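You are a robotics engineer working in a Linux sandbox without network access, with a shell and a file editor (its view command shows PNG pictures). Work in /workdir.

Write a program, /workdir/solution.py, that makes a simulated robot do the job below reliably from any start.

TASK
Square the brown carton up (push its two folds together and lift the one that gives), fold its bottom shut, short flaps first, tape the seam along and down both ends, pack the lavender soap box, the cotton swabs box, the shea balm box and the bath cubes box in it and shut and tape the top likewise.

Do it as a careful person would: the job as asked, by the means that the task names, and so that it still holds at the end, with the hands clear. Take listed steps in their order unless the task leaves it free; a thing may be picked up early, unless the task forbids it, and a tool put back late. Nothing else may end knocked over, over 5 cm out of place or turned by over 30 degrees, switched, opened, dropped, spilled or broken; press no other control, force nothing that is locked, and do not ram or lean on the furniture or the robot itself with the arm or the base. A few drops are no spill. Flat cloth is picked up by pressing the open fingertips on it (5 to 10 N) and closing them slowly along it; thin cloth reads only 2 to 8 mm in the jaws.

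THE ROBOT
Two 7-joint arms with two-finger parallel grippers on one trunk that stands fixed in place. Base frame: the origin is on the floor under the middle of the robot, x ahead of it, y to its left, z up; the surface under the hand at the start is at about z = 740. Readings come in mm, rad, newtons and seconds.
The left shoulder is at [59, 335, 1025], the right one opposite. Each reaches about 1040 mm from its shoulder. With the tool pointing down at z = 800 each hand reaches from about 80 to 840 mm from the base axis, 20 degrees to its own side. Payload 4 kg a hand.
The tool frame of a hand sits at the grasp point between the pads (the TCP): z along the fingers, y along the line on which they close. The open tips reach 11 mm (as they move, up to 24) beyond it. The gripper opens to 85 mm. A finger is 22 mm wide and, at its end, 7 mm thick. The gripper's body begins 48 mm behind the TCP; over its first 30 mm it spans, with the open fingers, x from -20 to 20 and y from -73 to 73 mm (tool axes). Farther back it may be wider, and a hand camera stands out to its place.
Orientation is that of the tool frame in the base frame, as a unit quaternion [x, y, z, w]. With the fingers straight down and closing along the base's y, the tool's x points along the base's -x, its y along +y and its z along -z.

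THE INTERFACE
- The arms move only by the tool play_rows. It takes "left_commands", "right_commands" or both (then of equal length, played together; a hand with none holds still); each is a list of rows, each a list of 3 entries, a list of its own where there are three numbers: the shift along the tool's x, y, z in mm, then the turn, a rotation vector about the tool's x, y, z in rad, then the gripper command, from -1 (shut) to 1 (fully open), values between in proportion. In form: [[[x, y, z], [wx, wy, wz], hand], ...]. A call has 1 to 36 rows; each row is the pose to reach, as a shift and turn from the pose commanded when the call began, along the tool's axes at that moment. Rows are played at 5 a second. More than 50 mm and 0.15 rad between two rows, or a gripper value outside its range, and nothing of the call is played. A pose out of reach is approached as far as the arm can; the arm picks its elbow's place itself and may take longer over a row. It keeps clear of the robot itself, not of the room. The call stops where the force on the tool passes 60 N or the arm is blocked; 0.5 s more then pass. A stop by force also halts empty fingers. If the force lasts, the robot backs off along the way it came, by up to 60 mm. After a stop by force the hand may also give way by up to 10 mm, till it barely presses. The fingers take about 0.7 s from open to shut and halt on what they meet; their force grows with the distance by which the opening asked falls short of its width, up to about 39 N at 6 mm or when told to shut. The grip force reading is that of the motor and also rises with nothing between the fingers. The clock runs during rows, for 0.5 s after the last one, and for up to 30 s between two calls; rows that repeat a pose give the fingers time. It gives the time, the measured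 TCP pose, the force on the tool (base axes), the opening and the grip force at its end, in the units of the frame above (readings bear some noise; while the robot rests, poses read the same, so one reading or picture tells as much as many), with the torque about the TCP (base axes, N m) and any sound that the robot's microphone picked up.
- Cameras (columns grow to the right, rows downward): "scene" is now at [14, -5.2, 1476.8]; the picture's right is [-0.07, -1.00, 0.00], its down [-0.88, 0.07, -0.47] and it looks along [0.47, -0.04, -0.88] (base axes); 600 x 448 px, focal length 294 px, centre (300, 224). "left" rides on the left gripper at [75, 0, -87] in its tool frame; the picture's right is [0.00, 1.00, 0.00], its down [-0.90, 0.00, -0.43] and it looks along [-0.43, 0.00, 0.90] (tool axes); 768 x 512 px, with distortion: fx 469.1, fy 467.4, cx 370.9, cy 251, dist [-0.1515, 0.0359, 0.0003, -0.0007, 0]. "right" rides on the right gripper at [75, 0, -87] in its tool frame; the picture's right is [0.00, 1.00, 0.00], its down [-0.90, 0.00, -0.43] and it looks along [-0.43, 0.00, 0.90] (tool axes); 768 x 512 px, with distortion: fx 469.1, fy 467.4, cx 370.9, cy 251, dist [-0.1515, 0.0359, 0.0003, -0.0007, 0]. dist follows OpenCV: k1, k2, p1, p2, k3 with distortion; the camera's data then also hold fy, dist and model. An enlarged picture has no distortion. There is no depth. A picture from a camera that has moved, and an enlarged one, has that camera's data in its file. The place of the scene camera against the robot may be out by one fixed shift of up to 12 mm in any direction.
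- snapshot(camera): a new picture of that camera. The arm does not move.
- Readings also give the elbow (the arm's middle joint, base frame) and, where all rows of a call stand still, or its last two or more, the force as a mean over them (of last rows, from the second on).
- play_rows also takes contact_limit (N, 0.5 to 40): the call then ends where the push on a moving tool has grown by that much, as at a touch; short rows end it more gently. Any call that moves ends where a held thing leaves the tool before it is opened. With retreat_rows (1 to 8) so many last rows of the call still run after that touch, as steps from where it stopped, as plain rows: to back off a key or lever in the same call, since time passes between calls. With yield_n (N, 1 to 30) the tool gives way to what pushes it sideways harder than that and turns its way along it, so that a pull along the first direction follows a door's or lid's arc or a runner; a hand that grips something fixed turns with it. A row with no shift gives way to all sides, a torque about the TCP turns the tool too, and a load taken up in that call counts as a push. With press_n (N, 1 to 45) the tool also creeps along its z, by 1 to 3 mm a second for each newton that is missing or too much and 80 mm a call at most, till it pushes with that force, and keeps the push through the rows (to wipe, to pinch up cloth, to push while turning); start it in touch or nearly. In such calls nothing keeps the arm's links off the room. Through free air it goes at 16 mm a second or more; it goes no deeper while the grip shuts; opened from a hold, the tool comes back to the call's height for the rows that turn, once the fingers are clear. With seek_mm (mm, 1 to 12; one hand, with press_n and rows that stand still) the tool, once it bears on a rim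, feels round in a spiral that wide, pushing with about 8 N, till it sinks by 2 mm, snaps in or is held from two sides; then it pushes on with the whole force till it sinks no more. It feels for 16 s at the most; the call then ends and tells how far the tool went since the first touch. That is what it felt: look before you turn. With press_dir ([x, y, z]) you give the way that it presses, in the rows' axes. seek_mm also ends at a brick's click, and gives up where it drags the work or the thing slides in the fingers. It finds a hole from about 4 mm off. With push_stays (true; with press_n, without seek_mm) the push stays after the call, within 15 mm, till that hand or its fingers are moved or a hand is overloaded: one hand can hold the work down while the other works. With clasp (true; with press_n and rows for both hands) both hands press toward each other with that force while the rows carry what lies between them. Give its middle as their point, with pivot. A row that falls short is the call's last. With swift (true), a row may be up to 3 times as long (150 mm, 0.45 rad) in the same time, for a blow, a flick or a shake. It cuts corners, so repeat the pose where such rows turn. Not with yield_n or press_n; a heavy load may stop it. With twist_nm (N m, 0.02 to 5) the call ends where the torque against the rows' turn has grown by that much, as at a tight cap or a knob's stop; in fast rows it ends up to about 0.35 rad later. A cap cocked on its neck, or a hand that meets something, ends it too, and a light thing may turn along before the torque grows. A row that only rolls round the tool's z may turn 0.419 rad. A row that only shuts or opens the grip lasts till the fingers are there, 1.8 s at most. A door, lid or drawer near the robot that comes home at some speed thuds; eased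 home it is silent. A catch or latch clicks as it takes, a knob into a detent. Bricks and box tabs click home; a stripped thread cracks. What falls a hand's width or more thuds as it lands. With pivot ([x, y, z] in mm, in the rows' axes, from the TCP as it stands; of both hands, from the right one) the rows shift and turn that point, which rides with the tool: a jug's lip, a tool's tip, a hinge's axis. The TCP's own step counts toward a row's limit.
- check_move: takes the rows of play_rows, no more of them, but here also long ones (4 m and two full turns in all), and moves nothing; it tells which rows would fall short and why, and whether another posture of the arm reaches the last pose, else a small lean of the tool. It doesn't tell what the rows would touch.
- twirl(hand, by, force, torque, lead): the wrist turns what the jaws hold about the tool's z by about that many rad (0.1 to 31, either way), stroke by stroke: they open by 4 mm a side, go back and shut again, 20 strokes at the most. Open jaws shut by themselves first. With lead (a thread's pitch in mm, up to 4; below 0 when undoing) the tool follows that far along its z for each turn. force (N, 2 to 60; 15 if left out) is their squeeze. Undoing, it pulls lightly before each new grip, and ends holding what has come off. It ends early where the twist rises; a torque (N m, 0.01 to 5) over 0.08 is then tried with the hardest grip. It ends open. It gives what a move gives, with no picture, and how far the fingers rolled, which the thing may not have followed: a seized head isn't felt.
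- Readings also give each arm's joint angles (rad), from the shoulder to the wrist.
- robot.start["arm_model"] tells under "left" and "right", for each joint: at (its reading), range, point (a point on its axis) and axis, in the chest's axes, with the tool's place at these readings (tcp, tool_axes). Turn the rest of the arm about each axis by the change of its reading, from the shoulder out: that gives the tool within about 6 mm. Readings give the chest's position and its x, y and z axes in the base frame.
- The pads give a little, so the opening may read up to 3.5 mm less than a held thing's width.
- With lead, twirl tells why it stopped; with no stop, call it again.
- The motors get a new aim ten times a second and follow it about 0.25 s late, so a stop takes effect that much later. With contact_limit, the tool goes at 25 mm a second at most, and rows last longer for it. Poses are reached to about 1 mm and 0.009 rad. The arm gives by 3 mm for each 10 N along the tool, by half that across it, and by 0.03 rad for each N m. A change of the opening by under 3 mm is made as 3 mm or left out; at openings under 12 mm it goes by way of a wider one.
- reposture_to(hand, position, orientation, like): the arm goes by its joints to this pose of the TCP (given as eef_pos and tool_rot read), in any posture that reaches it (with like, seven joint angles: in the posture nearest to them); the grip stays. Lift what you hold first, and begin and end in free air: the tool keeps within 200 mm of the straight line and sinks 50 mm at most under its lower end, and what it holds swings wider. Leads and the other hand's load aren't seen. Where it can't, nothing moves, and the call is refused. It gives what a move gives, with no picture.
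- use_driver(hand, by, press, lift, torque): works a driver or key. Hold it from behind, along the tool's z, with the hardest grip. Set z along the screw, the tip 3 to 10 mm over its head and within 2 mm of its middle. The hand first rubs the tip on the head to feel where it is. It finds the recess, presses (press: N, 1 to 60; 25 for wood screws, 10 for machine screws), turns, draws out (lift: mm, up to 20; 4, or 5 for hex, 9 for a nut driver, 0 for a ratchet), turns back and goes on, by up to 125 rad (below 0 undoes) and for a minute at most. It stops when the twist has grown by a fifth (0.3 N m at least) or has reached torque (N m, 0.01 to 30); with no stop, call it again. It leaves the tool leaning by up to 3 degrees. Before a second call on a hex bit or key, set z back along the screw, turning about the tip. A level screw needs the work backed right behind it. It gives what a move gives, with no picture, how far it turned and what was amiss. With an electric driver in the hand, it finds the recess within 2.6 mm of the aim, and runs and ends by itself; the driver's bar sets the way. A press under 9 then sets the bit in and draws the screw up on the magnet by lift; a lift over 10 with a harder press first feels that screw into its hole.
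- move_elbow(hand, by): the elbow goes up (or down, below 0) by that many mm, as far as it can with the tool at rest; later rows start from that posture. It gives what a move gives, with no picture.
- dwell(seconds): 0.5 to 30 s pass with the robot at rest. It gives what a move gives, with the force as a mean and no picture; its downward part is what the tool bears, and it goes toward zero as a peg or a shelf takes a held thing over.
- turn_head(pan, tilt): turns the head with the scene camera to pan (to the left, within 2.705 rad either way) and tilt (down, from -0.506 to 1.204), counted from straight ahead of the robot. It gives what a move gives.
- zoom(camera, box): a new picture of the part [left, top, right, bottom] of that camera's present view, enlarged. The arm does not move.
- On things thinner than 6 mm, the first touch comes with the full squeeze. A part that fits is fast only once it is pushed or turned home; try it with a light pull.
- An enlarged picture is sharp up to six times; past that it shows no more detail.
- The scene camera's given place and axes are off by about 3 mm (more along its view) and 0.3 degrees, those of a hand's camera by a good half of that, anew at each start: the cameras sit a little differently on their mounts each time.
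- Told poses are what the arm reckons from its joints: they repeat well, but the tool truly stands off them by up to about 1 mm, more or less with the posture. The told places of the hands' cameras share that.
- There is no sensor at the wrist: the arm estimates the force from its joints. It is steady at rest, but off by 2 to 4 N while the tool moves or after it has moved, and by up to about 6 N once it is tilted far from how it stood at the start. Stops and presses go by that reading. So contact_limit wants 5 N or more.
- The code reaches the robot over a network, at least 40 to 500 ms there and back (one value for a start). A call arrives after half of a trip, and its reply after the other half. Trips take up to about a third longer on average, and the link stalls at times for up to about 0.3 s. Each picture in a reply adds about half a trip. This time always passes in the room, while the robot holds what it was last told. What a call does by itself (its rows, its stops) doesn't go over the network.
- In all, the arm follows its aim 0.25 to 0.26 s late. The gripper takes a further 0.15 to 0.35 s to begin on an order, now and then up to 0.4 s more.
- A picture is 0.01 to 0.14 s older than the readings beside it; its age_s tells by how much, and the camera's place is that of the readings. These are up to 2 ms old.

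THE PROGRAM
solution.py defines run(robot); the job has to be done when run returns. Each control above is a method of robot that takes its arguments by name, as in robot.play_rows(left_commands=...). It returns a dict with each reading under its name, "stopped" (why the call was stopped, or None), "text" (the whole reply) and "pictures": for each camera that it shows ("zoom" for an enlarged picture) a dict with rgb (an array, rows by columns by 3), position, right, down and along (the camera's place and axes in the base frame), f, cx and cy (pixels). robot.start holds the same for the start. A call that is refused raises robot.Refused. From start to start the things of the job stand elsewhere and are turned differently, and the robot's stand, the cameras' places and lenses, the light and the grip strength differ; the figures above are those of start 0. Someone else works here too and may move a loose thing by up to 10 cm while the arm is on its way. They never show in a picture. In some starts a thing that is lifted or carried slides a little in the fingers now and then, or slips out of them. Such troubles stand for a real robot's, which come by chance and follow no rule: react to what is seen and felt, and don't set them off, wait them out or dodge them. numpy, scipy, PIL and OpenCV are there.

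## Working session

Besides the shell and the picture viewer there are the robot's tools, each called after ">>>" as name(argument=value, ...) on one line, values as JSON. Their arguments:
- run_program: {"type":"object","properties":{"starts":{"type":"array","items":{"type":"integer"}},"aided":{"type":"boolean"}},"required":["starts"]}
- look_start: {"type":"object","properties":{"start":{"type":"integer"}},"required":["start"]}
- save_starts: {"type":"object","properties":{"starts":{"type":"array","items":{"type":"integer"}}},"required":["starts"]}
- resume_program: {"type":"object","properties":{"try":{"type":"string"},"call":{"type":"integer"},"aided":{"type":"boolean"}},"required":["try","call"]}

Start 0 reads:
time_s: 0.0
left_eef_pos: [504.7, 201.1, 1011.3]
left_tool_rot: [0.0, 1.0, 0.0, 0.0]
left_ft_force: [0.0, 0.0, 0.0]
left_torque: [0.01, 0.01, 0.01]
left_opening: 85.0
left_gripper_force: 0.0
left_joint angles: [-0.138, 0.476, -0.656, 1.454, 0.295, 1.309, 2.602]
left_elbow: [247.2, 363.0, 1400.0]
right_eef_pos: [507.3, -194.8, 1048.9]
right_tool_rot: [0.0, 1.0, 0.0, 0.0]
right_ft_force: [-0.2, 0.2, 0.0]
right_torque: [-0.02, -0.02, 0.01]
right_opening: 85.0
right_gripper_force: 0.1
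right_joint angles: [-0.225, 0.52, -0.874, 1.344, 0.394, 1.456, 2.515]
right_elbow: [257.8, -383.0, 1391.9]
chest position: [-0.1, -0.2, 1025.0]
chest axes: [[1.0, 0.0, 0.0], [0.0, 1.0, 0.0], [0.0, 0.0, 1.0]]
head pan, tilt: [-0.075, 1.079]
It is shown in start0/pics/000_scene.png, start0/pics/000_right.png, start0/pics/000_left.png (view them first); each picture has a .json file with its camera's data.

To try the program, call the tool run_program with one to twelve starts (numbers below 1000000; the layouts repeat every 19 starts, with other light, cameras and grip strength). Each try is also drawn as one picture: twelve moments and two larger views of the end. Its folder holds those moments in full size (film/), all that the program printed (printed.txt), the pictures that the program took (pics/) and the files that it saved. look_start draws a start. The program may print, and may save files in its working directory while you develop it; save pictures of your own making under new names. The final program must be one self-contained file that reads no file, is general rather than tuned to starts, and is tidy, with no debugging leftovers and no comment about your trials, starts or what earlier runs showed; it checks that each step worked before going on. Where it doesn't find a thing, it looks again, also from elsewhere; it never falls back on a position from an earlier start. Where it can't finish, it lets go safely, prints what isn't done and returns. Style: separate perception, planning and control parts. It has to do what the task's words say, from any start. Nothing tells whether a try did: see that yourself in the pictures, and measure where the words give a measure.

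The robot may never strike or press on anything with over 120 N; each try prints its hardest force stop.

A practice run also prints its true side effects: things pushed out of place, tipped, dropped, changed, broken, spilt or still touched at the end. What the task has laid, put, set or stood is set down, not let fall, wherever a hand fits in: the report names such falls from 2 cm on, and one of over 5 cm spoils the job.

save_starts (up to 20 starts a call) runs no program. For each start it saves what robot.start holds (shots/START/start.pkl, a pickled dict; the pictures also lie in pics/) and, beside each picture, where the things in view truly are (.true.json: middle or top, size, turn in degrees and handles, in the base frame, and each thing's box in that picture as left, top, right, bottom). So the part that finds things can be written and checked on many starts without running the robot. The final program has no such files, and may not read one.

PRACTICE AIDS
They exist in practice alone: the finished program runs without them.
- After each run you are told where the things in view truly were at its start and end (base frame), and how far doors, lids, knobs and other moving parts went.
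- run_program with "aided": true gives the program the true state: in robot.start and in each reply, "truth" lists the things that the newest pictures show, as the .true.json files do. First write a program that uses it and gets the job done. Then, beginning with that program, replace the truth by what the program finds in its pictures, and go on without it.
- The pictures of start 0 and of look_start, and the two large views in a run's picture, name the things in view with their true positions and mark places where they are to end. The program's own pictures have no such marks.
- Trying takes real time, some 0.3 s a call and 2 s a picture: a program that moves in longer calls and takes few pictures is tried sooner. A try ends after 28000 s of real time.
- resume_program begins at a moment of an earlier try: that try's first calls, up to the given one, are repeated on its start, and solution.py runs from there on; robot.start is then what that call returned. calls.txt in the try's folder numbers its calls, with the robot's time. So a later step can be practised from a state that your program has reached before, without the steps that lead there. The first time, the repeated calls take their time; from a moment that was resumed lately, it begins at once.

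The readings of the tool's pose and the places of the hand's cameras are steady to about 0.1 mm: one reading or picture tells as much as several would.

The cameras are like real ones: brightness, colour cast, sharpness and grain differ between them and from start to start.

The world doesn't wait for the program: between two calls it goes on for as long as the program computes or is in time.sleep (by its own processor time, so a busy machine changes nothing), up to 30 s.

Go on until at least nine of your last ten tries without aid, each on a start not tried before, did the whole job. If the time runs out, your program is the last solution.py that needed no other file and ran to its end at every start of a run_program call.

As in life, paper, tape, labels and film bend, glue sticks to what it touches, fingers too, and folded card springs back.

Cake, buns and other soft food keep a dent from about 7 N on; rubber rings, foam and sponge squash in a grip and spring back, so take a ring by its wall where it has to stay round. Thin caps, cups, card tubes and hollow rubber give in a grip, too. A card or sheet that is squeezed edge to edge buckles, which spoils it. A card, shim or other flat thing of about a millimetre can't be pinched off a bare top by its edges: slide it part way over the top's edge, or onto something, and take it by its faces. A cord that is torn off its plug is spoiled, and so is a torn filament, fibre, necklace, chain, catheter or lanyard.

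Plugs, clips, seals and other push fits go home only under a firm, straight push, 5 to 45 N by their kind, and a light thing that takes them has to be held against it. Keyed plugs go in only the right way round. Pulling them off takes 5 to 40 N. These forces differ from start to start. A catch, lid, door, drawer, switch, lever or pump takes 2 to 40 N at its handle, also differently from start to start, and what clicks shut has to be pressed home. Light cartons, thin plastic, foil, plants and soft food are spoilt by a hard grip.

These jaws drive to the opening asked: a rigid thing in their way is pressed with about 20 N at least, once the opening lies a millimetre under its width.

```bash
cd /workdir; ls -laR . | head -50; cat start0/pics/*.json; nproc; free -g; python3 -V
```

```text
.:
total 16
drwxr-xr-x  4 agent agent 4096 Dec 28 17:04 .
drwxr-xr-x 22 root  root  4096 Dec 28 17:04 ..
drwxr-xr-x  2 agent agent 4096 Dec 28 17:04 pics
drwxr-xr-x  3 agent agent 4096 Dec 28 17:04 start0

./pics:
total 8
drwxr-xr-x 2 agent agent 4096 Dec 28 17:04 .
drwxr-xr-x 4 agent agent 4096 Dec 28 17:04 ..

./start0:
total 12
drwxr-xr-x 3 agent agent 4096 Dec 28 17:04 .
drwxr-xr-x 4 agent agent 4096 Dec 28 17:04 ..
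drwxr-xr-x 2 agent agent 4096 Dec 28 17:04 pics

./start0/pics:
total 1288
drwxr-xr-x 2 agent agent   4096 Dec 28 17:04 .
drwxr-xr-x 3 agent agent   4096 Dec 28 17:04 ..
-rw-r--r-- 1 agent agent    273 Jan  1  1970 000_left.json
-rw-r--r-- 1 agent agent 504884 Jan  1  1970 000_left.png
-rw-r--r-- 1 agent agent    275 Jan  1  1970 000_right.json
-rw-r--r-- 1 agent agent 425518 Jan  1  1970 000_right.png
-rw-r--r-- 1 agent agent    195 Jan  1  1970 000_scene.json
-rw-r--r-- 1 agent agent 363529 Jan  1  1970 000_scene.png
{"position": [430.5, 201.6, 1097.7], "right": [-0.0005, 1.0, -0.0012], "down": [0.9023, 0.0009, 0.4311], "along": [0.4311, -0.0008, -0.9023], "f": 469.1, "cx": 370.9, "cy": 251.0, "fy": 467.4, "dist": [-0.1515, 0.0359, 0.0003, -0.0007, 0], "model": "radial", "age_s": 0.11}{"position": [431.7, -195.3, 1137.3], "right": [-0.0008, 1.0, -0.0012], "down": [0.9022, 0.0012, 0.4312], "along": [0.4312, -0.0007, -0.9022], "f": 469.1, "cx": 370.9, "cy": 251.0, "fy": 467.4, "dist": [-0.1515, 0.0359, 0.0003, -0.0007, 0], "model": "radial", "age_s": 0.097}{"position": [14.0, -5.2, 1476.8], "right": [-0.0747, -0.9972, 0.0], "down": [-0.8786, 0.0658, -0.4729], "along": [0.4716, -0.0353, -0.8811], "f": 294.3, "cx": 300.0, "cy": 224.0, "age_s": 0.122}2
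               total        used        free      shared  buff/cache   available
Mem:               3           0           3           0           0           3
Swap:              0           0           0
Python 3.13.15
```

View /workdir/start0/pics/000_scene.png

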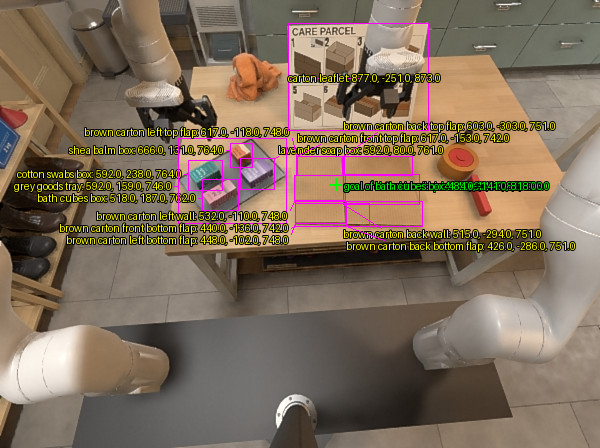

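View /workdir/start0/pics/000_right.png

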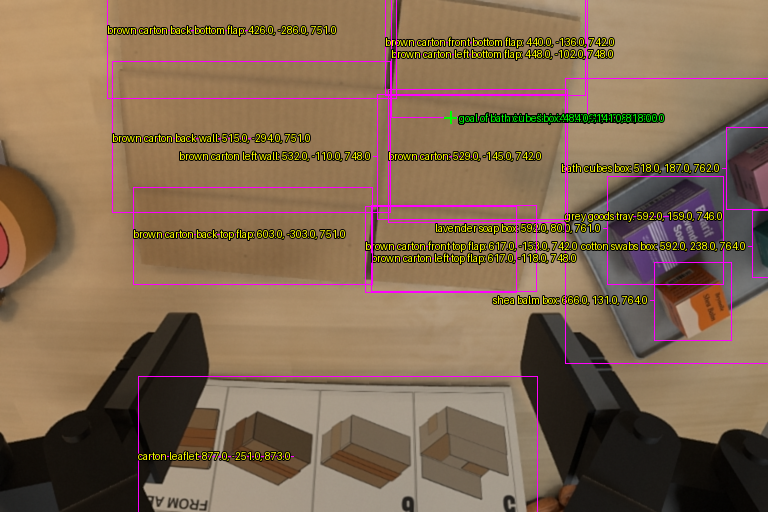

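View /workdir/start0/pics/000_left.png

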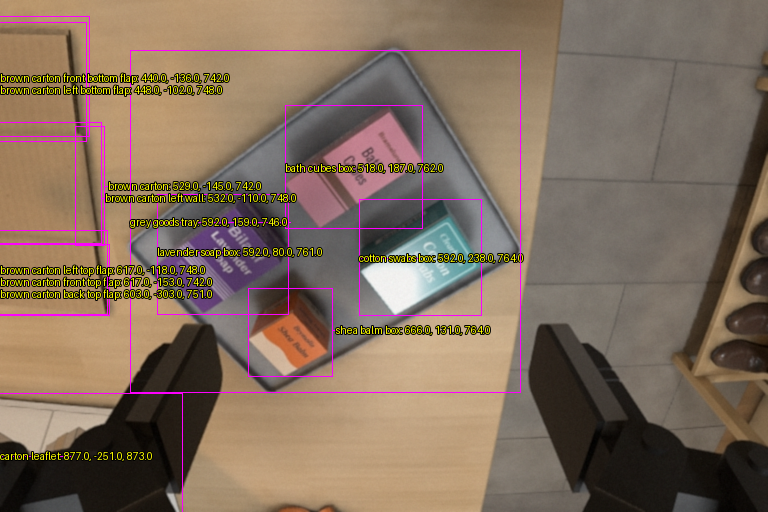

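>>> save_starts(starts=[0,1,2,3,4,5,6,7,8,9,10,11,12,13,14,15,16,17,18])

```text
shots/0: start.pkl, pics/000_scene.true.json, pics/000_right.true.json, pics/000_left.true.json
shots/1: start.pkl, pics/000_scene.true.json, pics/000_right.true.json, pics/000_left.true.json
shots/2: start.pkl, pics/000_scene.true.json, pics/000_right.true.json, pics/000_left.true.json
shots/3: start.pkl, pics/000_scene.true.json, pics/000_right.true.json, pics/000_left.true.json
shots/4: start.pkl, pics/000_scene.true.json, pics/000_right.true.json, pics/000_left.true.json
shots/5: start.pkl, pics/000_scene.true.json, pics/000_right.true.json, pics/000_left.true.json
shots/6: start.pkl, pics/000_scene.true.json, pics/000_right.true.json, pics/000_left.true.json
shots/7: start.pkl, pics/000_scene.true.json, pics/000_right.true.json, pics/000_left.true.json
shots/8: start.pkl, pics/000_scene.true.json, pics/000_right.true.json, pics/000_left.true.json
shots/9: start.pkl, pics/000_scene.true.json, pics/000_right.true.json, pics/000_left.true.json
shots/10: start.pkl, pics/000_scene.true.json, pics/000_right.true.json, pics/000_left.true.json
shots/11: start.pkl, pics/000_scene.true.json, pics/000_right.true.json, pics/000_left.true.json
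shots/12: start.pkl, pics/000_scene.true.json, pics/000_right.true.json, pics/000_left.true.json
shots/13: start.pkl, pics/000_scene.true.json, pics/000_right.true.json, pics/000_left.true.json
shots/14: start.pkl, pics/000_scene.true.json, pics/000_right.true.json, pics/000_left.true.json
shots/15: start.pkl, pics/000_scene.true.json, pics/000_right.true.json, pics/000_left.true.json
shots/16: start.pkl, pics/000_scene.true.json, pics/000_right.true.json, pics/000_left.true.json
shots/17: start.pkl, pics/000_scene.true.json, pics/000_right.true.json, pics/000_left.true.json
shots/18: start.pkl, pics/000_scene.true.json, pics/000_right.true.json, pics/000_left.true.json
```

```bash
cd /workdir; ls shots/0/pics; cat shots/0/pics/000_scene.true.json | python3 -m json.tool --compact; python3 -c "
import pickle
d=pickle.load(open('shots/0/start.pkl','rb'))
for k,v in d.items():
    if k=='pictures':
        for c,p in v.items(): print(c,{a:(b if a!='rgb' else b.shape) for a,b in p.items()})
    else: print(k,':',v)
"
```

```text
000_left.json
000_left.png
000_left.true.json
000_right.json
000_right.png
000_right.true.json
000_scene.json
000_scene.png
000_scene.true.json
{"time_s":0.0,"things":[{"name":"brown carton","centre":[529.0,-145.0,742.0],"size":[220.0,101.0,4.0],"yaw":-95.0,"tilt":0,"foot_top_z":[740.0,743.0]},{"name":"lavender soap box","centre":[592.0,80.0,761.0],"size":[56.0,85.0,34.0],"yaw":34.0,"tilt":0,"foot_top_z":[744.0,778.0],"box":[240,158,274,189]},{"name":"brown carton inside","top":[484.0,-141.0,818.0],"size":[208.0,138.0],"yaw":-95.0},{"name":"cotton swabs box","centre":[592.0,238.0,764.0],"size":[50.0,80.0,40.0],"yaw":34.0,"tilt":0,"foot_top_z":[744.0,784.0],"box":[188,160,222,190]},{"name":"shea balm box","centre":[666.0,131.0,764.0],"size":[48.0,48.0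,40.0],"yaw":34.0,"tilt":0,"foot_top_z":[744.0,784.0],"box":[230,143,252,167]},{"name":"bath cubes box","centre":[518.0,187.0,762.0],"size":[42.0,90.0,36.0],"yaw":34.0,"tilt":0,"foot_top_z":[744.0,780.0],"box":[202,179,238,210]},{"name":"grey goods tray","centre":[592.0,159.0,746.0],"size":[200.0,280.0,12.0],"yaw":34.0,"tilt":0,"foot_top_z":[740.0,752.0],"box":[178,138,286,223]},{"name":"brown carton left wall","centre":[532.0,-110.0,748.0],"moves":"turns","axis":[-1.0,0.1,0.0],"pivot":[525.0,-185.0,749.0],"now":2.0,"shut_open":[90.0,0.0],"box":[294,175,345,201]},{"name":"brown carton back wall","centre":[515.0,-294.0,751.0],"moves":"turns","axis":[-1.0,0.1,0.0],"pivot":[504.0,-404.0,749.0],"now":178.0,"shut_open":[90.0,0.0],"box":[343,174,419,204]},{"name":"brown carton front bottom flap","centre":[440.0,-136.0,742.0],"handles":[[414.0,-98.0,742.0]],"moves":"turns","axis":[0.1,1.0,0.0],"pivot":[478.0,-140.0,742.0],"now":0.0,"shut_open":[90.0,0.0],"box":[295,203,369,226]},{"name":"brown carton left bottom flap","centre":[448.0,-102.0,748.0],"handles":[[416.0,-123.0,749.0]],"moves":"turns","axis":[-0.1,-0.99,0.03],"pivot":[486.0,-105.0,748.0],"now":0.0,"shut_open":[90.0,0.0],"box":[295,200,345,223]},{"name":"brown carton back bottom flap","centre":[426.0,-286.0,751.0],"handles":[[393.0,-318.0,751.0]],"moves":"turns","axis":[-0.1,-1.0,0.0],"pivot":[464.0,-289.0,751.0],"now":0.0,"shut_open":[90.0,0.0],"box":[346,201,422,226]},{"name":"brown carton front top flap","centre":[617.0,-153.0,742.0],"handles":[[647.0,-156.0,742.0]],"moves":"turns","axis":[-0.1,-1.0,0.0],"pivot":[579.0,-150.0,742.0],"now":0.0,"shut_open":[90.0,0.0],"box":[297,156,344,175]},{"name":"brown carton left top flap","centre":[617.0,-118.0,748.0],"handles":[[646.0,-121.0,748.0]],"moves":"turns","axis":[0.1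,0.99,-0.03],"pivot":[579.0,-114.0,748.0],"now":0.0,"shut_open":[90.0,0.0],"box":[296,156,342,175]},{"name":"brown carton back top flap","centre":[603.0,-303.0,751.0],"handles":[[633.0,-305.0,751.0]],"moves":"turns","axis":[0.1,1.0,0.0],"pivot":[565.0,-299.0,751.0],"now":0.0,"shut_open":[90.0,0.0],"box":[343,156,412,175]},{"name":"carton leaflet","centre":[877.0,-251.0,873.0],"size":[420.0,193.0,265.0],"yaw":-92.0,"tilt":0,"foot_top_z":[740.0,1005.0],"box":[288,23,428,130]}]}
stopped : None
text : time_s: 0.0
left_eef_pos: [504.7, 201.1, 1011.3]
left_tool_rot: [0.0, 1.0, 0.0, 0.0]
left_ft_force: [0.0, 0.0, 0.0]
left_torque: [0.01, 0.01, 0.01]
left_opening: 85.0
left_gripper_force: 0.0
left_joint angles: [-0.138, 0.476, -0.656, 1.454, 0.295, 1.309, 2.602]
left_elbow: [247.2, 363.0, 1400.0]
right_eef_pos: [507.3, -194.8, 1048.9]
right_tool_rot: [0.0, 1.0, 0.0, 0.0]
right_ft_force: [-0.2, 0.2, 0.0]
right_torque: [-0.02, -0.02, 0.01]
right_opening: 85.0
right_gripper_force: 0.1
right_joint angles: [-0.225, 0.52, -0.874, 1.344, 0.394, 1.456, 2.515]
right_elbow: [257.8, -383.0, 1391.9]
chest position: [-0.1, -0.2, 1025.0]
chest axes: [[1.0, 0.0, 0.0], [0.0, 1.0, 0.0], [0.0, 0.0, 1.0]]
head pan, tilt: [-0.075, 1.079]
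time_s : 0.0
left_eef_pos : [504.7, 201.1, 1011.3]
left_tool_rot : [0.0, 1.0, 0.0, 0.0]
left_ft_force : [0.0, 0.0, 0.0]
left_torque : [0.01, 0.01, 0.01]
left_opening : 85.0
left_gripper_force : 0.0
left_joint angles : [-0.138, 0.476, -0.656, 1.454, 0.295, 1.309, 2.602]
left_elbow : [247.2, 363.0, 1400.0]
right_eef_pos : [507.3, -194.8, 1048.9]
right_tool_rot : [0.0, 1.0, 0.0, 0.0]
right_ft_force : [-0.2, 0.2, 0.0]
right_torque : [-0.02, -0.02, 0.01]
right_opening : 85.0
right_gripper_force : 0.1
right_joint angles : [-0.225, 0.52, -0.874, 1.344, 0.394, 1.456, 2.515]
right_elbow : [257.8, -383.0, 1391.9]
chest position : [-0.1, -0.2, 1025.0]
chest axes : [[1.0, 0.0, 0.0], [0.0, 1.0, 0.0], [0.0, 0.0, 1.0]]
head pan, tilt : [-0.075, 1.079]
scene {'position': array([  14. ,   -5.2, 1476.8]), 'right': array([-0.0747, -0.9972,  0.    ]), 'down': array([-0.8786,  0.0658, -0.4729]), 'along': array([ 0.4716, -0.0353, -0.8811]), 'f': 294.3, 'cx': 300.0, 'cy': 224.0, 'age_s': 0.122, 'rgb': (448, 600, 3)}
right {'position': array([ 431.7, -195.3, 1137.3]), 'right': array([-8.0e-04,  1.0e+00, -1.2e-03]), 'down': array([0.9022, 0.0012, 0.4312]), 'along': array([ 4.312e-01, -7.000e-04, -9.022e-01]), 'f': 469.1, 'cx': 370.9, 'cy': 251.0, 'fy': 467.4, 'dist': array([-0.1515,  0.0359,  0.0003, -0.0007,  0.    ]), 'model': 'radial', 'age_s': 0.097, 'rgb': (512, 768, 3)}
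left {'position': array([ 430.5,  201.6, 1097.7]), 'right': array([-5.0e-04,  1.0e+00, -1.2e-03]), 'down': array([9.023e-01, 9.000e-04, 4.311e-01]), 'along': array([ 4.311e-01, -8.000e-04, -9.023e-01]), 'f': 469.1, 'cx': 370.9, 'cy': 251.0, 'fy': 467.4, 'dist': array([-0.1515,  0.0359,  0.0003, -0.0007,  0.    ]), 'model': 'radial', 'age_s': 0.11, 'rgb': (512, 768, 3)}
arm_model : {'left': {'at': [-0.13875, 0.47717, -0.65642, 1.45456, 0.29461, 1.30917, 2.60229], 'range': [[-3.05433, 3.05433], [-2.19911, 2.19911], [-3.05433, 3.05433], [0.03491, 2.53073], [-3.05433, 3.05433], [-2.04204, 2.04204], [-3.05433, 3.05433]], 'point': [[60.0, 330.0, -128.4], [59.3, 335.3, 0.0], [154.1, 355.0, 186.9], [247.0, 362.9, 375.5], [417.1, 254.0, 323.5], [504.8, 201.2, 296.1], [504.8, 201.1, 128.7]], 'axis': [[0.0, 0.0, -1.0], [-0.1383, 0.9904, 0.0], [0.4549, 0.0635, 0.8883], [0.4273, 0.8595, -0.2803], [0.8288, -0.4963, -0.2583], [0.5138, 0.8579, 0.0002], [0.0004, 0.0, -1.0]], 'slides': [False, False, False, False, False, False, False], 'tcp': [504.8, 201.1, -13.4], 'tool_axes': [[-1.0, 0.0003, -0.0004], [0.0003, 1.0, 0.0], [0.0004, 0.0, -1.0]]}, 'right': {'at': [-0.22567, 0.51976, -0.87528, 1.3446, 0.3941, 1.45473, 2.5145], 'range': [[-3.05433, 3.05433], [-2.19911, 2.19911], [-3.05433, 3.05433], [0.03491, 2.53073], [-3.05433, 3.05433], [-2.04204, 2.04204], [-3.05433, 3.05433]], 'point': [[60.0, -330.0, -128.4], [58.8, -335.2, 0.0], [159.2, -364.8, 182.6], [257.8, -383.3, 367.6], [422.2, -256.9, 346.0], [507.3, -195.0, 333.8], [507.3, -194.8, 166.3]], 'axis': [[0.0, 0.0, 1.0], [0.2238, 0.9746, 0.0], [-0.484, 0.1111, -0.868], [-0.506, 0.7737, 0.3813], [-0.8043, -0.5829, 0.1154], [-0.5869, 0.8097, -0.0002], [-0.0004, 0.0, 1.0]], 'slides': [False, False, False, False, False, False, False], 'tcp':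 [507.3, -194.8, 24.3], 'tool_axes': [[-1.0, 0.0, -0.0004], [0.0, 1.0, 0.0], [0.0004, 0.0, -1.0]]}}
```

```bash
cd /workdir; mkdir -p v; python3 -c "
from PIL import Image
ims=[Image.open(f'shots/{i}/pics/000_scene.png').crop((100,0,560,300)) for i in range(19)]
W=Image.new('RGB',(460*4,300*5))
for i,im in enumerate(ims): W.paste(im,((i%4)*460,(i//4)*300))
W.save('v/all.png')
"
```

```text
(no output)
```

View /workdir/v/all.png

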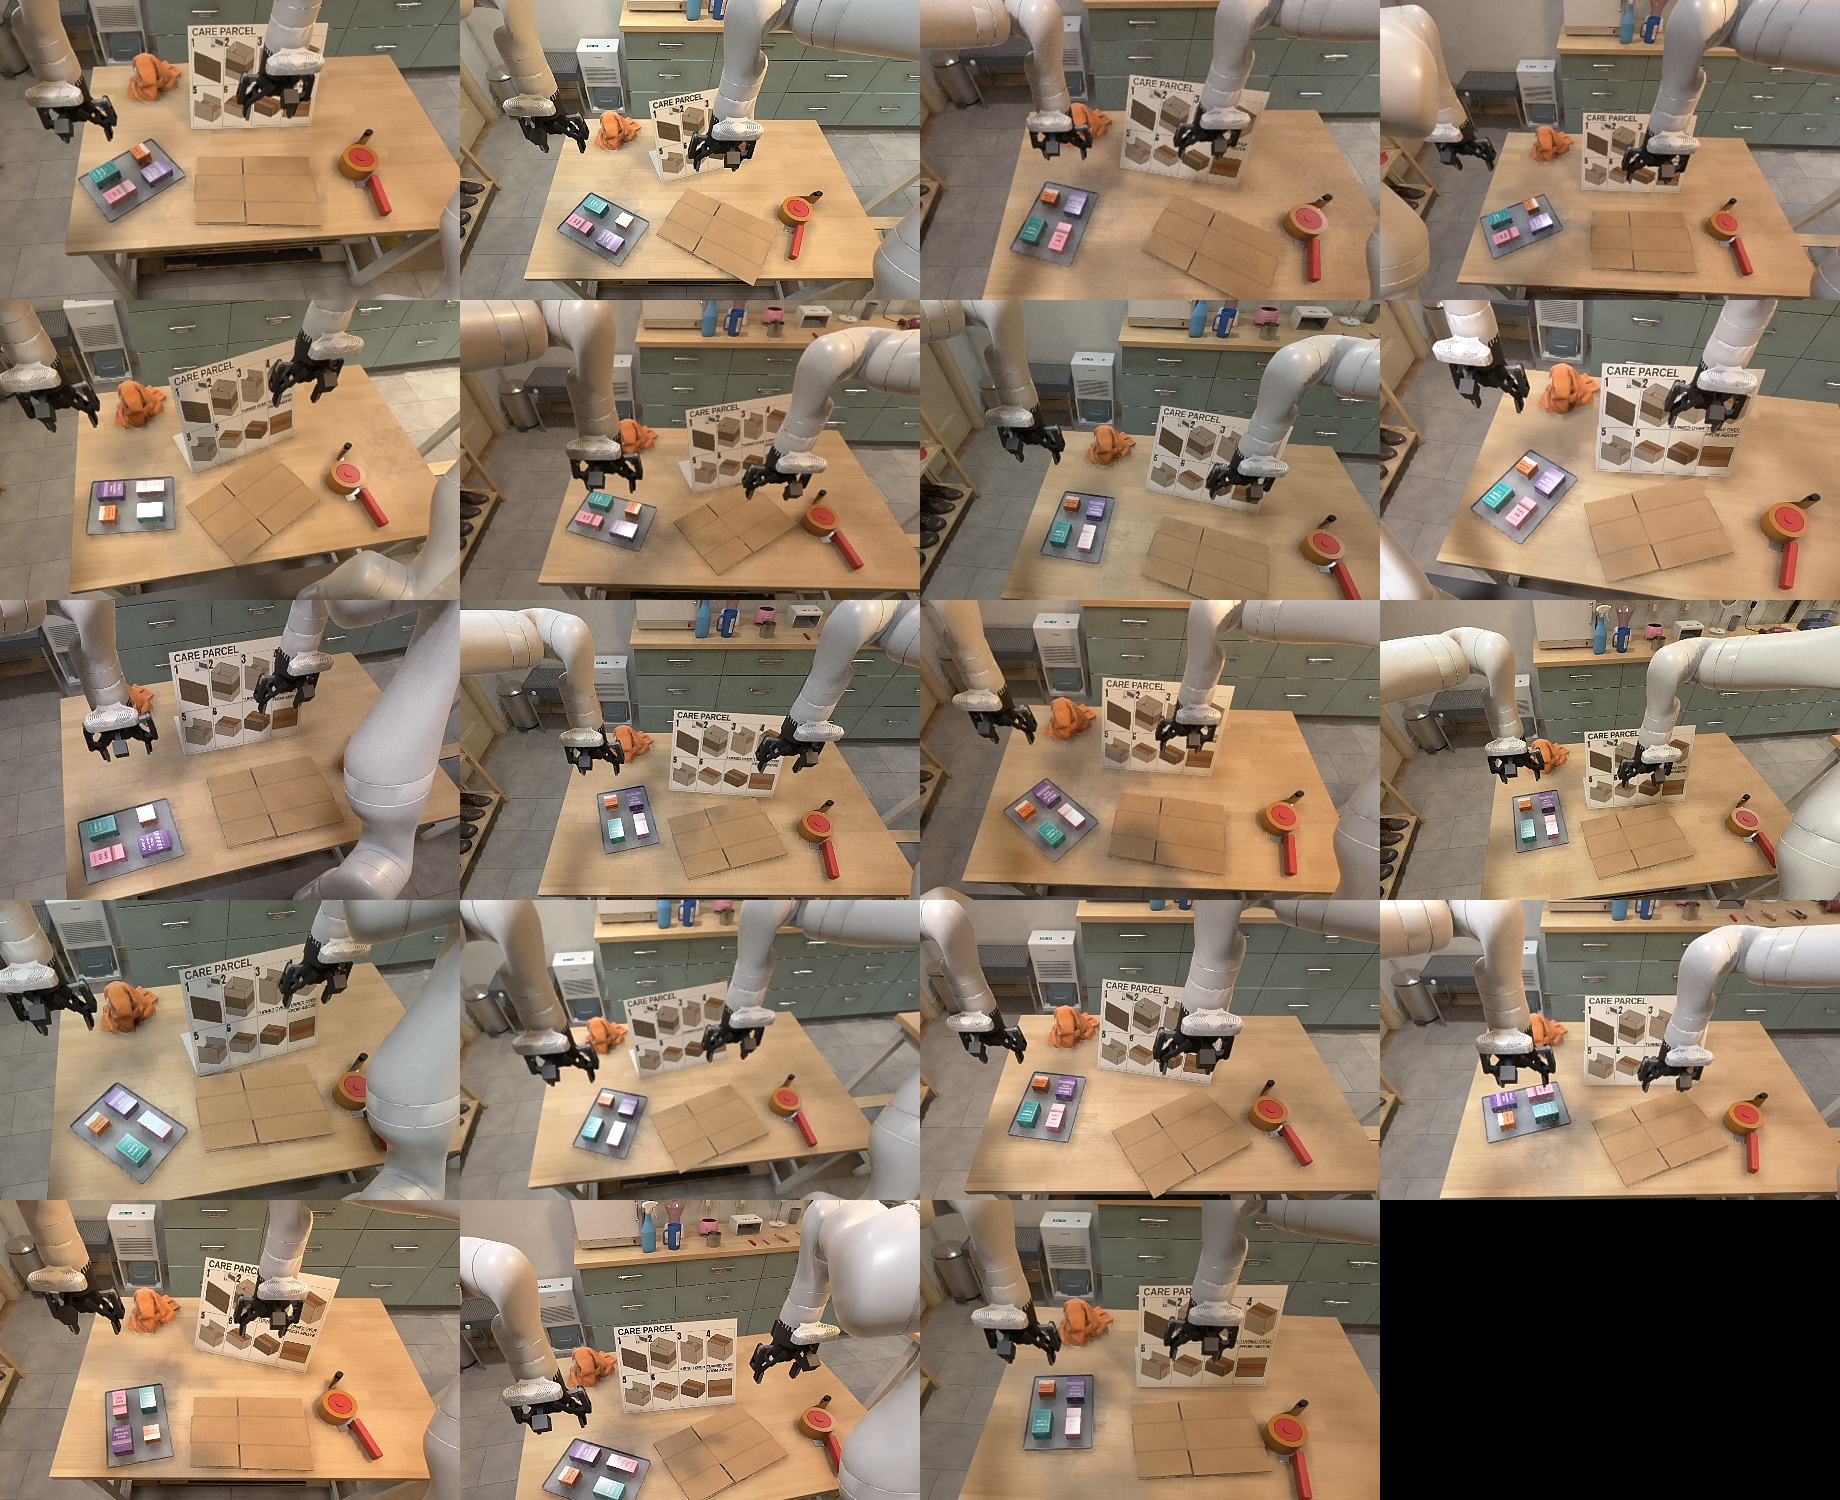

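```bash
cd /workdir; python3 -c "
import json,glob
for i in range(19):
    T={}
    for c in ['scene','left','right']:
        for t in json.load(open(f'shots/{i}/pics/000_{c}.true.json'))['things']: T[t['name']]=t
    print('---',i)
    for n,t in T.items():
        if 'flap' in n: continue
        if 'wall' in n: print('  ',n,t['pivot'],t['now']); continue
        print('  ',n,t.get('centre',t.get('top')),t.get('size'),t.get('yaw'))
"
cat > solution.py <<'E'
import numpy as np
from scipy.spatial.transform import Rotation as R
def run(robot):
    s=robot.start
    print(s['text'])
    # move right hand out of the way & up
    r=robot.play_rows(right_commands=[[[0,-40*i,-10*i],[0,0,0],1] for i in range(1,8)])
    print(r['text'])
    robot.zoom(camera='scene',box=[280,15,440,135])
    robot.zoom(camera='scene',box=[280,15,360,75])
    robot.zoom(camera='scene',box=[350,15,430,75])
    robot.zoom(camera='scene',box=[280,70,360,130])
    robot.zoom(camera='scene',box=[350,70,430,130])
    robot.zoom(camera='scene',box=[410,120,530,220])
    robot.snapshot(camera='right')
    print(r.keys())
E
```

```text
--- 0
   brown carton [529.0, -145.0, 742.0] [220.0, 101.0, 4.0] -95.0
   lavender soap box [592.0, 80.0, 761.0] [56.0, 85.0, 34.0] 34.0
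   brown carton inside [484.0, -141.0, 818.0] [208.0, 138.0] -95.0
   cotton swabs box [592.0, 238.0, 764.0] [50.0, 80.0, 40.0] 34.0
   shea balm box [666.0, 131.0, 764.0] [48.0, 48.0, 40.0] 34.0
   bath cubes box [518.0, 187.0, 762.0] [42.0, 90.0, 36.0] 34.0
   grey goods tray [592.0, 159.0, 746.0] [200.0, 280.0, 12.0] 34.0
   brown carton left wall [525.0, -185.0, 749.0] 2.0
   brown carton back wall [504.0, -404.0, 749.0] 178.0
   carton leaflet [877.0, -251.0, 873.0] [420.0, 193.0, 265.0] -92.0
--- 1
   brown carton [463.0, -148.0, 742.0] [220.0, 101.0, 4.0] -121.0
   lavender soap box [372.0, 165.0, 761.0] [56.0, 85.0, 34.0] -30.0
   brown carton inside [425.0, -125.0, 818.0] [208.0, 138.0] -121.0
   cotton swabs box [515.0, 232.0, 764.0] [50.0, 80.0, 40.0] -30.0
   shea balm box [450.0, 120.0, 764.0] [48.0, 48.0, 40.0] -30.0
   bath cubes box [438.0, 277.0, 762.0] [42.0, 90.0, 36.0] -30.0
   brown carton left wall [442.0, -182.0, 749.0] 2.0
   grey goods tray [444.0, 199.0, 746.0] [200.0, 280.0, 12.0] -30.0
   brown carton back wall [328.0, -370.0, 749.0] 178.0
   carton leaflet [808.0, -184.0, 873.0] [420.0, 193.0, 265.0] -72.0
--- 2
   brown carton [411.0, -220.0, 742.0] [220.0, 101.0, 4.0] -121.0
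   lavender soap box [515.0, 145.0, 761.0] [56.0, 85.0, 34.0] 74.0
   brown carton inside [373.0, -197.0, 818.0] [208.0, 138.0] -121.0
   cotton swabs box [415.0, 268.0, 764.0] [50.0, 80.0, 40.0] 74.0
   shea balm box [540.0, 232.0, 764.0] [48.0, 48.0, 40.0] 74.0
   bath cubes box [390.0, 181.0, 762.0] [42.0, 90.0, 36.0] 74.0
   grey goods tray [465.0, 207.0, 746.0] [200.0, 280.0, 12.0] 74.0
   brown carton left wall [391.0, -254.0, 749.0] 2.0
   carton leaflet [737.0, -225.0, 873.0] [420.0, 193.0, 265.0] -103.0
   brown carton back wall [279.0, -443.0, 749.0] 178.0
--- 3
   brown carton [440.0, -125.0, 742.0] [220.0, 101.0, 4.0] -90.0
   lavender soap box [481.0, 181.0, 761.0] [56.0, 85.0, 34.0] 29.0
   brown carton inside [395.0, -125.0, 818.0] [208.0, 138.0] -90.0
   cotton swabs box [495.0, 339.0, 764.0] [50.0, 80.0, 40.0] 29.0
   shea balm box [559.0, 226.0, 764.0] [48.0, 48.0, 40.0] 29.0
   bath cubes box [417.0, 295.0, 762.0] [42.0, 90.0, 36.0] 29.0
   grey goods tray [488.0, 260.0, 746.0] [200.0, 280.0, 12.0] 29.0
   brown carton left wall [440.0, -165.0, 749.0] 2.0
   brown carton back wall [440.0, -385.0, 749.0] 178.0
   carton leaflet [770.0, -180.0, 873.0] [420.0, 193.0, 265.0] -90.0
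--- 4
   lavender soap box [507.0, 208.0, 761.0] [56.0, 85.0, 34.0] 175.0
   brown carton inside [324.0, -202.0, 818.0] [208.0, 138.0] -61.0
   cotton swabs box [405.0, 86.0, 764.0] [50.0, 80.0, 40.0] 175.0
   shea balm box [417.0, 216.0, 764.0] [48.0, 48.0, 40.0] 175.0
   bath cubes box [495.0, 78.0, 762.0] [42.0, 90.0, 36.0] 175.0
   brown carton back wall [488.0, -408.0, 749.0] 178.0
   carton leaflet [694.0, -245.0, 873.0] [420.0, 193.0, 265.0] -74.0
   grey goods tray [456.0, 147.0, 746.0] [200.0, 280.0, 12.0] 175.0
   brown carton left wall [382.0, -216.0, 749.0] 2.0
   red tape gun [394.0, -576.0, 769.0] [307.0, 125.0, 58.0] 7.0
--- 5
   brown carton [545.0, -192.0, 742.0] [220.0, 101.0, 4.0] -56.0
   lavender soap box [535.0, 137.0, 761.0] [56.0, 85.0, 34.0] -17.0
   brown carton inside [508.0, -217.0, 818.0] [208.0, 138.0] -56.0
   cotton swabs box [659.0, 234.0, 764.0] [50.0, 80.0, 40.0] -17.0
   shea balm box [621.0, 110.0, 764.0] [48.0, 48.0, 40.0] -17.0
   bath cubes box [573.0, 261.0, 762.0] [42.0, 90.0, 36.0] -17.0
   brown carton left wall [567.0, -225.0, 749.0] 2.0
   brown carton back wall [690.0, -408.0, 749.0] 178.0
   grey goods tray [597.0, 185.0, 746.0] [200.0, 280.0, 12.0] -17.0
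   red tape gun [551.0, -559.0, 769.0] [307.0, 125.0, 58.0] 10.0
--- 6
   brown carton [450.0, -159.0, 742.0] [220.0, 101.0, 4.0] -106.0
   lavender soap box [594.0, 150.0, 761.0] [56.0, 85.0, 34.0] 85.0
   brown carton inside [408.0, -146.0, 818.0] [208.0, 138.0] -106.0
   cotton swabs box [472.0, 250.0, 764.0] [50.0, 80.0, 40.0] 85.0
   shea balm box [601.0, 240.0, 764.0] [48.0, 48.0, 40.0] 85.0
   bath cubes box [464.0, 161.0, 762.0] [42.0, 90.0, 36.0] 85.0
   brown carton back wall [378.0, -408.0, 749.0] 178.0
   brown carton left wall [439.0, -197.0, 749.0] 2.0
   grey goods tray [533.0, 200.0, 746.0] [200.0, 280.0, 12.0] 85.0
   carton leaflet [776.0, -245.0, 873.0] [420.0, 193.0, 265.0] -101.0
--- 7
   brown carton [369.0, -83.0, 742.0] [220.0, 101.0, 4.0] -67.0
   lavender soap box [487.0, 176.0, 761.0] [56.0, 85.0, 34.0] 64.0
   brown carton inside [328.0, -101.0, 818.0] [208.0, 138.0] -67.0
   cotton swabs box [410.0, 315.0, 764.0] [50.0, 80.0, 40.0] 64.0
   shea balm box [526.0, 257.0, 764.0] [48.0, 48.0, 40.0] 64.0
   bath cubes box [370.0, 234.0, 762.0] [42.0, 90.0, 36.0] 64.0
   carton leaflet [684.0, -152.0, 873.0] [420.0, 193.0, 265.0] -84.0
   brown carton back wall [471.0, -322.0, 749.0] 178.0
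   grey goods tray [448.0, 246.0, 746.0] [200.0, 280.0, 12.0] 64.0
   brown carton left wall [384.0, -120.0, 749.0] 2.0
--- 8
   brown carton [390.0, -275.0, 742.0] [220.0, 101.0, 4.0] -90.0
   lavender soap box [323.0, 34.0, 761.0] [56.0, 85.0, 34.0] 4.0
   brown carton inside [345.0, -275.0, 818.0] [208.0, 138.0] -90.0
   cotton swabs box [403.0, 170.0, 764.0] [50.0, 80.0, 40.0] 4.0
   shea balm box [413.0, 41.0, 764.0] [48.0, 48.0, 40.0] 4.0
   bath cubes box [313.0, 163.0, 762.0] [42.0, 90.0, 36.0] 4.0
   carton leaflet [720.0, -330.0, 873.0] [420.0, 193.0, 265.0] -90.0
   grey goods tray [363.0, 102.0, 746.0] [200.0, 280.0, 12.0] 4.0
   brown carton back wall [390.0, -535.0, 749.0] 178.0
   brown carton left wall [390.0, -315.0, 749.0] 2.0
--- 9
   brown carton [447.0, -163.0, 742.0] [220.0, 101.0, 4.0] -75.0
   lavender soap box [620.0, 101.0, 761.0] [56.0, 85.0, 34.0] 104.0
   brown carton inside [404.0, -175.0, 818.0] [208.0, 138.0] -75.0
   cotton swabs box [472.0, 157.0, 764.0] [50.0, 80.0, 40.0] 104.0
   shea balm box [598.0, 188.0, 764.0] [48.0, 48.0, 40.0] 104.0
   bath cubes box [494.0, 70.0, 762.0] [42.0, 90.0, 36.0] 104.0
   grey goods tray [546.0, 129.0, 746.0] [200.0, 280.0, 12.0] 104.0
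   brown carton back wall [514.0, -415.0, 749.0] 178.0
   carton leaflet [757.0, -254.0, 873.0] [420.0, 193.0, 265.0] -95.0
   brown carton left wall [457.0, -202.0, 749.0] 2.0
--- 10
   brown carton [403.0, -77.0, 742.0] [220.0, 101.0, 4.0] -98.0
   lavender soap box [506.0, 273.0, 761.0] [56.0, 85.0, 34.0] 139.0
   brown carton inside [359.0, -70.0, 818.0] [208.0, 138.0] -98.0
   cotton swabs box [353.0, 233.0, 764.0] [50.0, 80.0, 40.0] 139.0
   shea balm box [438.0, 331.0, 764.0] [48.0, 48.0, 40.0] 139.0
   bath cubes box [422.0, 174.0, 762.0] [42.0, 90.0, 36.0] 139.0
   carton leaflet [735.0, -124.0, 873.0] [420.0, 193.0, 265.0] -94.0
   brown carton back wall [365.0, -334.0, 749.0] 178.0
   brown carton left wall [397.0, -116.0, 749.0] 2.0
   grey goods tray [430.0, 253.0, 746.0] [200.0, 280.0, 12.0] 139.0
--- 11
   brown carton [441.0, -196.0, 742.0] [220.0, 101.0, 4.0] -82.0
   lavender soap box [655.0, 55.0, 761.0] [56.0, 85.0, 34.0] 96.0
   brown carton inside [397.0, -202.0, 818.0] [208.0, 138.0] -82.0
   cotton swabs box [516.0, 131.0, 764.0] [50.0, 80.0, 40.0] 96.0
   shea balm box [646.0, 144.0, 764.0] [48.0, 48.0, 40.0] 96.0
   bath cubes box [526.0, 41.0, 762.0] [42.0, 90.0, 36.0] 96.0
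   brown carton back wall [477.0, -453.0, 749.0] 178.0
   brown carton left wall [447.0, -235.0, 749.0] 2.0
   grey goods tray [586.0, 93.0, 746.0] [200.0, 280.0, 12.0] 96.0
   carton leaflet [705.0, -323.0, 873.0] [420.0, 193.0, 265.0] -91.0
--- 12
   brown carton [436.0, -191.0, 742.0] [220.0, 101.0, 4.0] -91.0
   lavender soap box [497.0, 135.0, 761.0] [56.0, 85.0, 34.0] 134.0
   brown carton inside [391.0, -190.0, 818.0] [208.0, 138.0] -91.0
   cotton swabs box [341.0, 109.0, 764.0] [50.0, 80.0, 40.0] 134.0
   shea balm box [435.0, 199.0, 764.0] [48.0, 48.0, 40.0] 134.0
   bath cubes box [403.0, 45.0, 762.0] [42.0, 90.0, 36.0] 134.0
   carton leaflet [693.0, -295.0, 873.0] [420.0, 193.0, 265.0] -81.0
   brown carton back wall [430.0, -451.0, 749.0] 178.0
   grey goods tray [419.0, 122.0, 746.0] [200.0, 280.0, 12.0] 134.0
   red tape gun [381.0, -550.0, 769.0] [307.0, 125.0, 58.0] -3.0
   brown carton left wall [435.0, -231.0, 749.0] 2.0
--- 13
   brown carton [441.0, -168.0, 742.0] [220.0, 101.0, 4.0] -72.0
   lavender soap box [566.0, 48.0, 761.0] [56.0, 85.0, 34.0] 68.0
   brown carton inside [399.0, -182.0, 818.0] [208.0, 138.0] -72.0
   cotton swabs box [478.0, 179.0, 764.0] [50.0, 80.0, 40.0] 68.0
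   shea balm box [599.0, 132.0, 764.0] [48.0, 48.0, 40.0] 68.0
   bath cubes box [445.0, 96.0, 762.0] [42.0, 90.0, 36.0] 68.0
   brown carton back wall [521.0, -415.0, 749.0] 178.0
   brown carton left wall [453.0, -206.0, 749.0] 2.0
   grey goods tray [522.0, 114.0, 746.0] [200.0, 280.0, 12.0] 68.0
   red tape gun [473.0, -555.0, 769.0] [307.0, 125.0, 58.0] -1.0
--- 14
   brown carton [440.0, -129.0, 742.0] [220.0, 101.0, 4.0] -61.0
   lavender soap box [665.0, 184.0, 761.0] [56.0, 85.0, 34.0] 82.0
   brown carton inside [401.0, -150.0, 818.0] [208.0, 138.0] -61.0
   cotton swabs box [549.0, 292.0, 764.0] [50.0, 80.0, 40.0] 82.0
   shea balm box [678.0, 273.0, 764.0] [48.0, 48.0, 40.0] 82.0
   bath cubes box [536.0, 203.0, 762.0] [42.0, 90.0, 36.0] 82.0
   grey goods tray [607.0, 238.0, 746.0] [200.0, 280.0, 12.0] 82.0
   brown carton left wall [459.0, -164.0, 749.0] 2.0
   brown carton back wall [565.0, -357.0, 749.0] 178.0
--- 15
   brown carton [479.0, -196.0, 742.0] [220.0, 101.0, 4.0] -69.0
   lavender soap box [633.0, 250.0, 761.0] [56.0, 85.0, 34.0] -164.0
   brown carton inside [437.0, -212.0, 818.0] [208.0, 138.0] -69.0
   cotton swabs box [582.0, 101.0, 764.0] [50.0, 80.0, 40.0] -164.0
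   shea balm box [546.0, 226.0, 764.0] [48.0, 48.0, 40.0] -164.0
   bath cubes box [668.0, 125.0, 762.0] [42.0, 90.0, 36.0] -164.0
   brown carton left wall [493.0, -233.0, 749.0] 2.0
   brown carton back wall [573.0, -439.0, 749.0] 178.0
   carton leaflet [818.0, -244.0, 873.0] [420.0, 193.0, 265.0] -90.0
   grey goods tray [607.0, 176.0, 746.0] [200.0, 280.0, 12.0] -164.0
--- 16
   brown carton [404.0, -85.0, 742.0] [220.0, 101.0, 4.0] -92.0
   lavender soap box [359.0, 231.0, 761.0] [56.0, 85.0, 34.0] -79.0
   brown carton inside [359.0, -83.0, 818.0] [208.0, 138.0] -92.0
   cotton swabs box [504.0, 168.0, 764.0] [50.0, 80.0, 40.0] -79.0
   shea balm box [376.0, 143.0, 764.0] [48.0, 48.0, 40.0] -79.0
   bath cubes box [486.0, 257.0, 762.0] [42.0, 90.0, 36.0] -79.0
   brown carton back wall [395.0, -345.0, 749.0] 178.0
   brown carton left wall [403.0, -125.0, 749.0] 2.0
   grey goods tray [431.0, 200.0, 746.0] [200.0, 280.0, 12.0] -79.0
   carton leaflet [789.0, -207.0, 873.0] [420.0, 193.0, 265.0] -106.0
--- 17
   brown carton [482.0, -231.0, 742.0] [220.0, 101.0, 4.0] -73.0
   lavender soap box [557.0, 128.0, 761.0] [56.0, 85.0, 34.0] 149.0
   brown carton inside [439.0, -245.0, 818.0] [208.0, 138.0] -73.0
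   cotton swabs box [414.0, 62.0, 764.0] [50.0, 80.0, 40.0] 149.0
   shea balm box [480.0, 173.0, 764.0] [48.0, 48.0, 40.0] 149.0
   bath cubes box [491.0, 16.0, 762.0] [42.0, 90.0, 36.0] 149.0
   grey goods tray [486.0, 95.0, 746.0] [200.0, 280.0, 12.0] 149.0
   brown carton back wall [559.0, -479.0, 749.0] 178.0
   brown carton left wall [494.0, -269.0, 749.0] 2.0
   red tape gun [485.0, -652.0, 769.0] [307.0, 125.0, 58.0] -15.0
--- 18
   brown carton [476.0, -121.0, 742.0] [220.0, 101.0, 4.0] -83.0
   lavender soap box [624.0, 176.0, 761.0] [56.0, 85.0, 34.0] 95.0
   brown carton inside [432.0, -126.0, 818.0] [208.0, 138.0] -83.0
   cotton swabs box [486.0, 254.0, 764.0] [50.0, 80.0, 40.0] 95.0
   shea balm box [616.0, 266.0, 764.0] [48.0, 48.0, 40.0] 95.0
   bath cubes box [494.0, 165.0, 762.0] [42.0, 90.0, 36.0] 95.0
   brown carton left wall [481.0, -160.0, 749.0] 2.0
   grey goods tray [555.0, 215.0, 746.0] [200.0, 280.0, 12.0] 95.0
   brown carton back wall [506.0, -379.0, 749.0] 178.0
   carton leaflet [769.0, -220.0, 873.0] [420.0, 193.0, 265.0] -86.0
```

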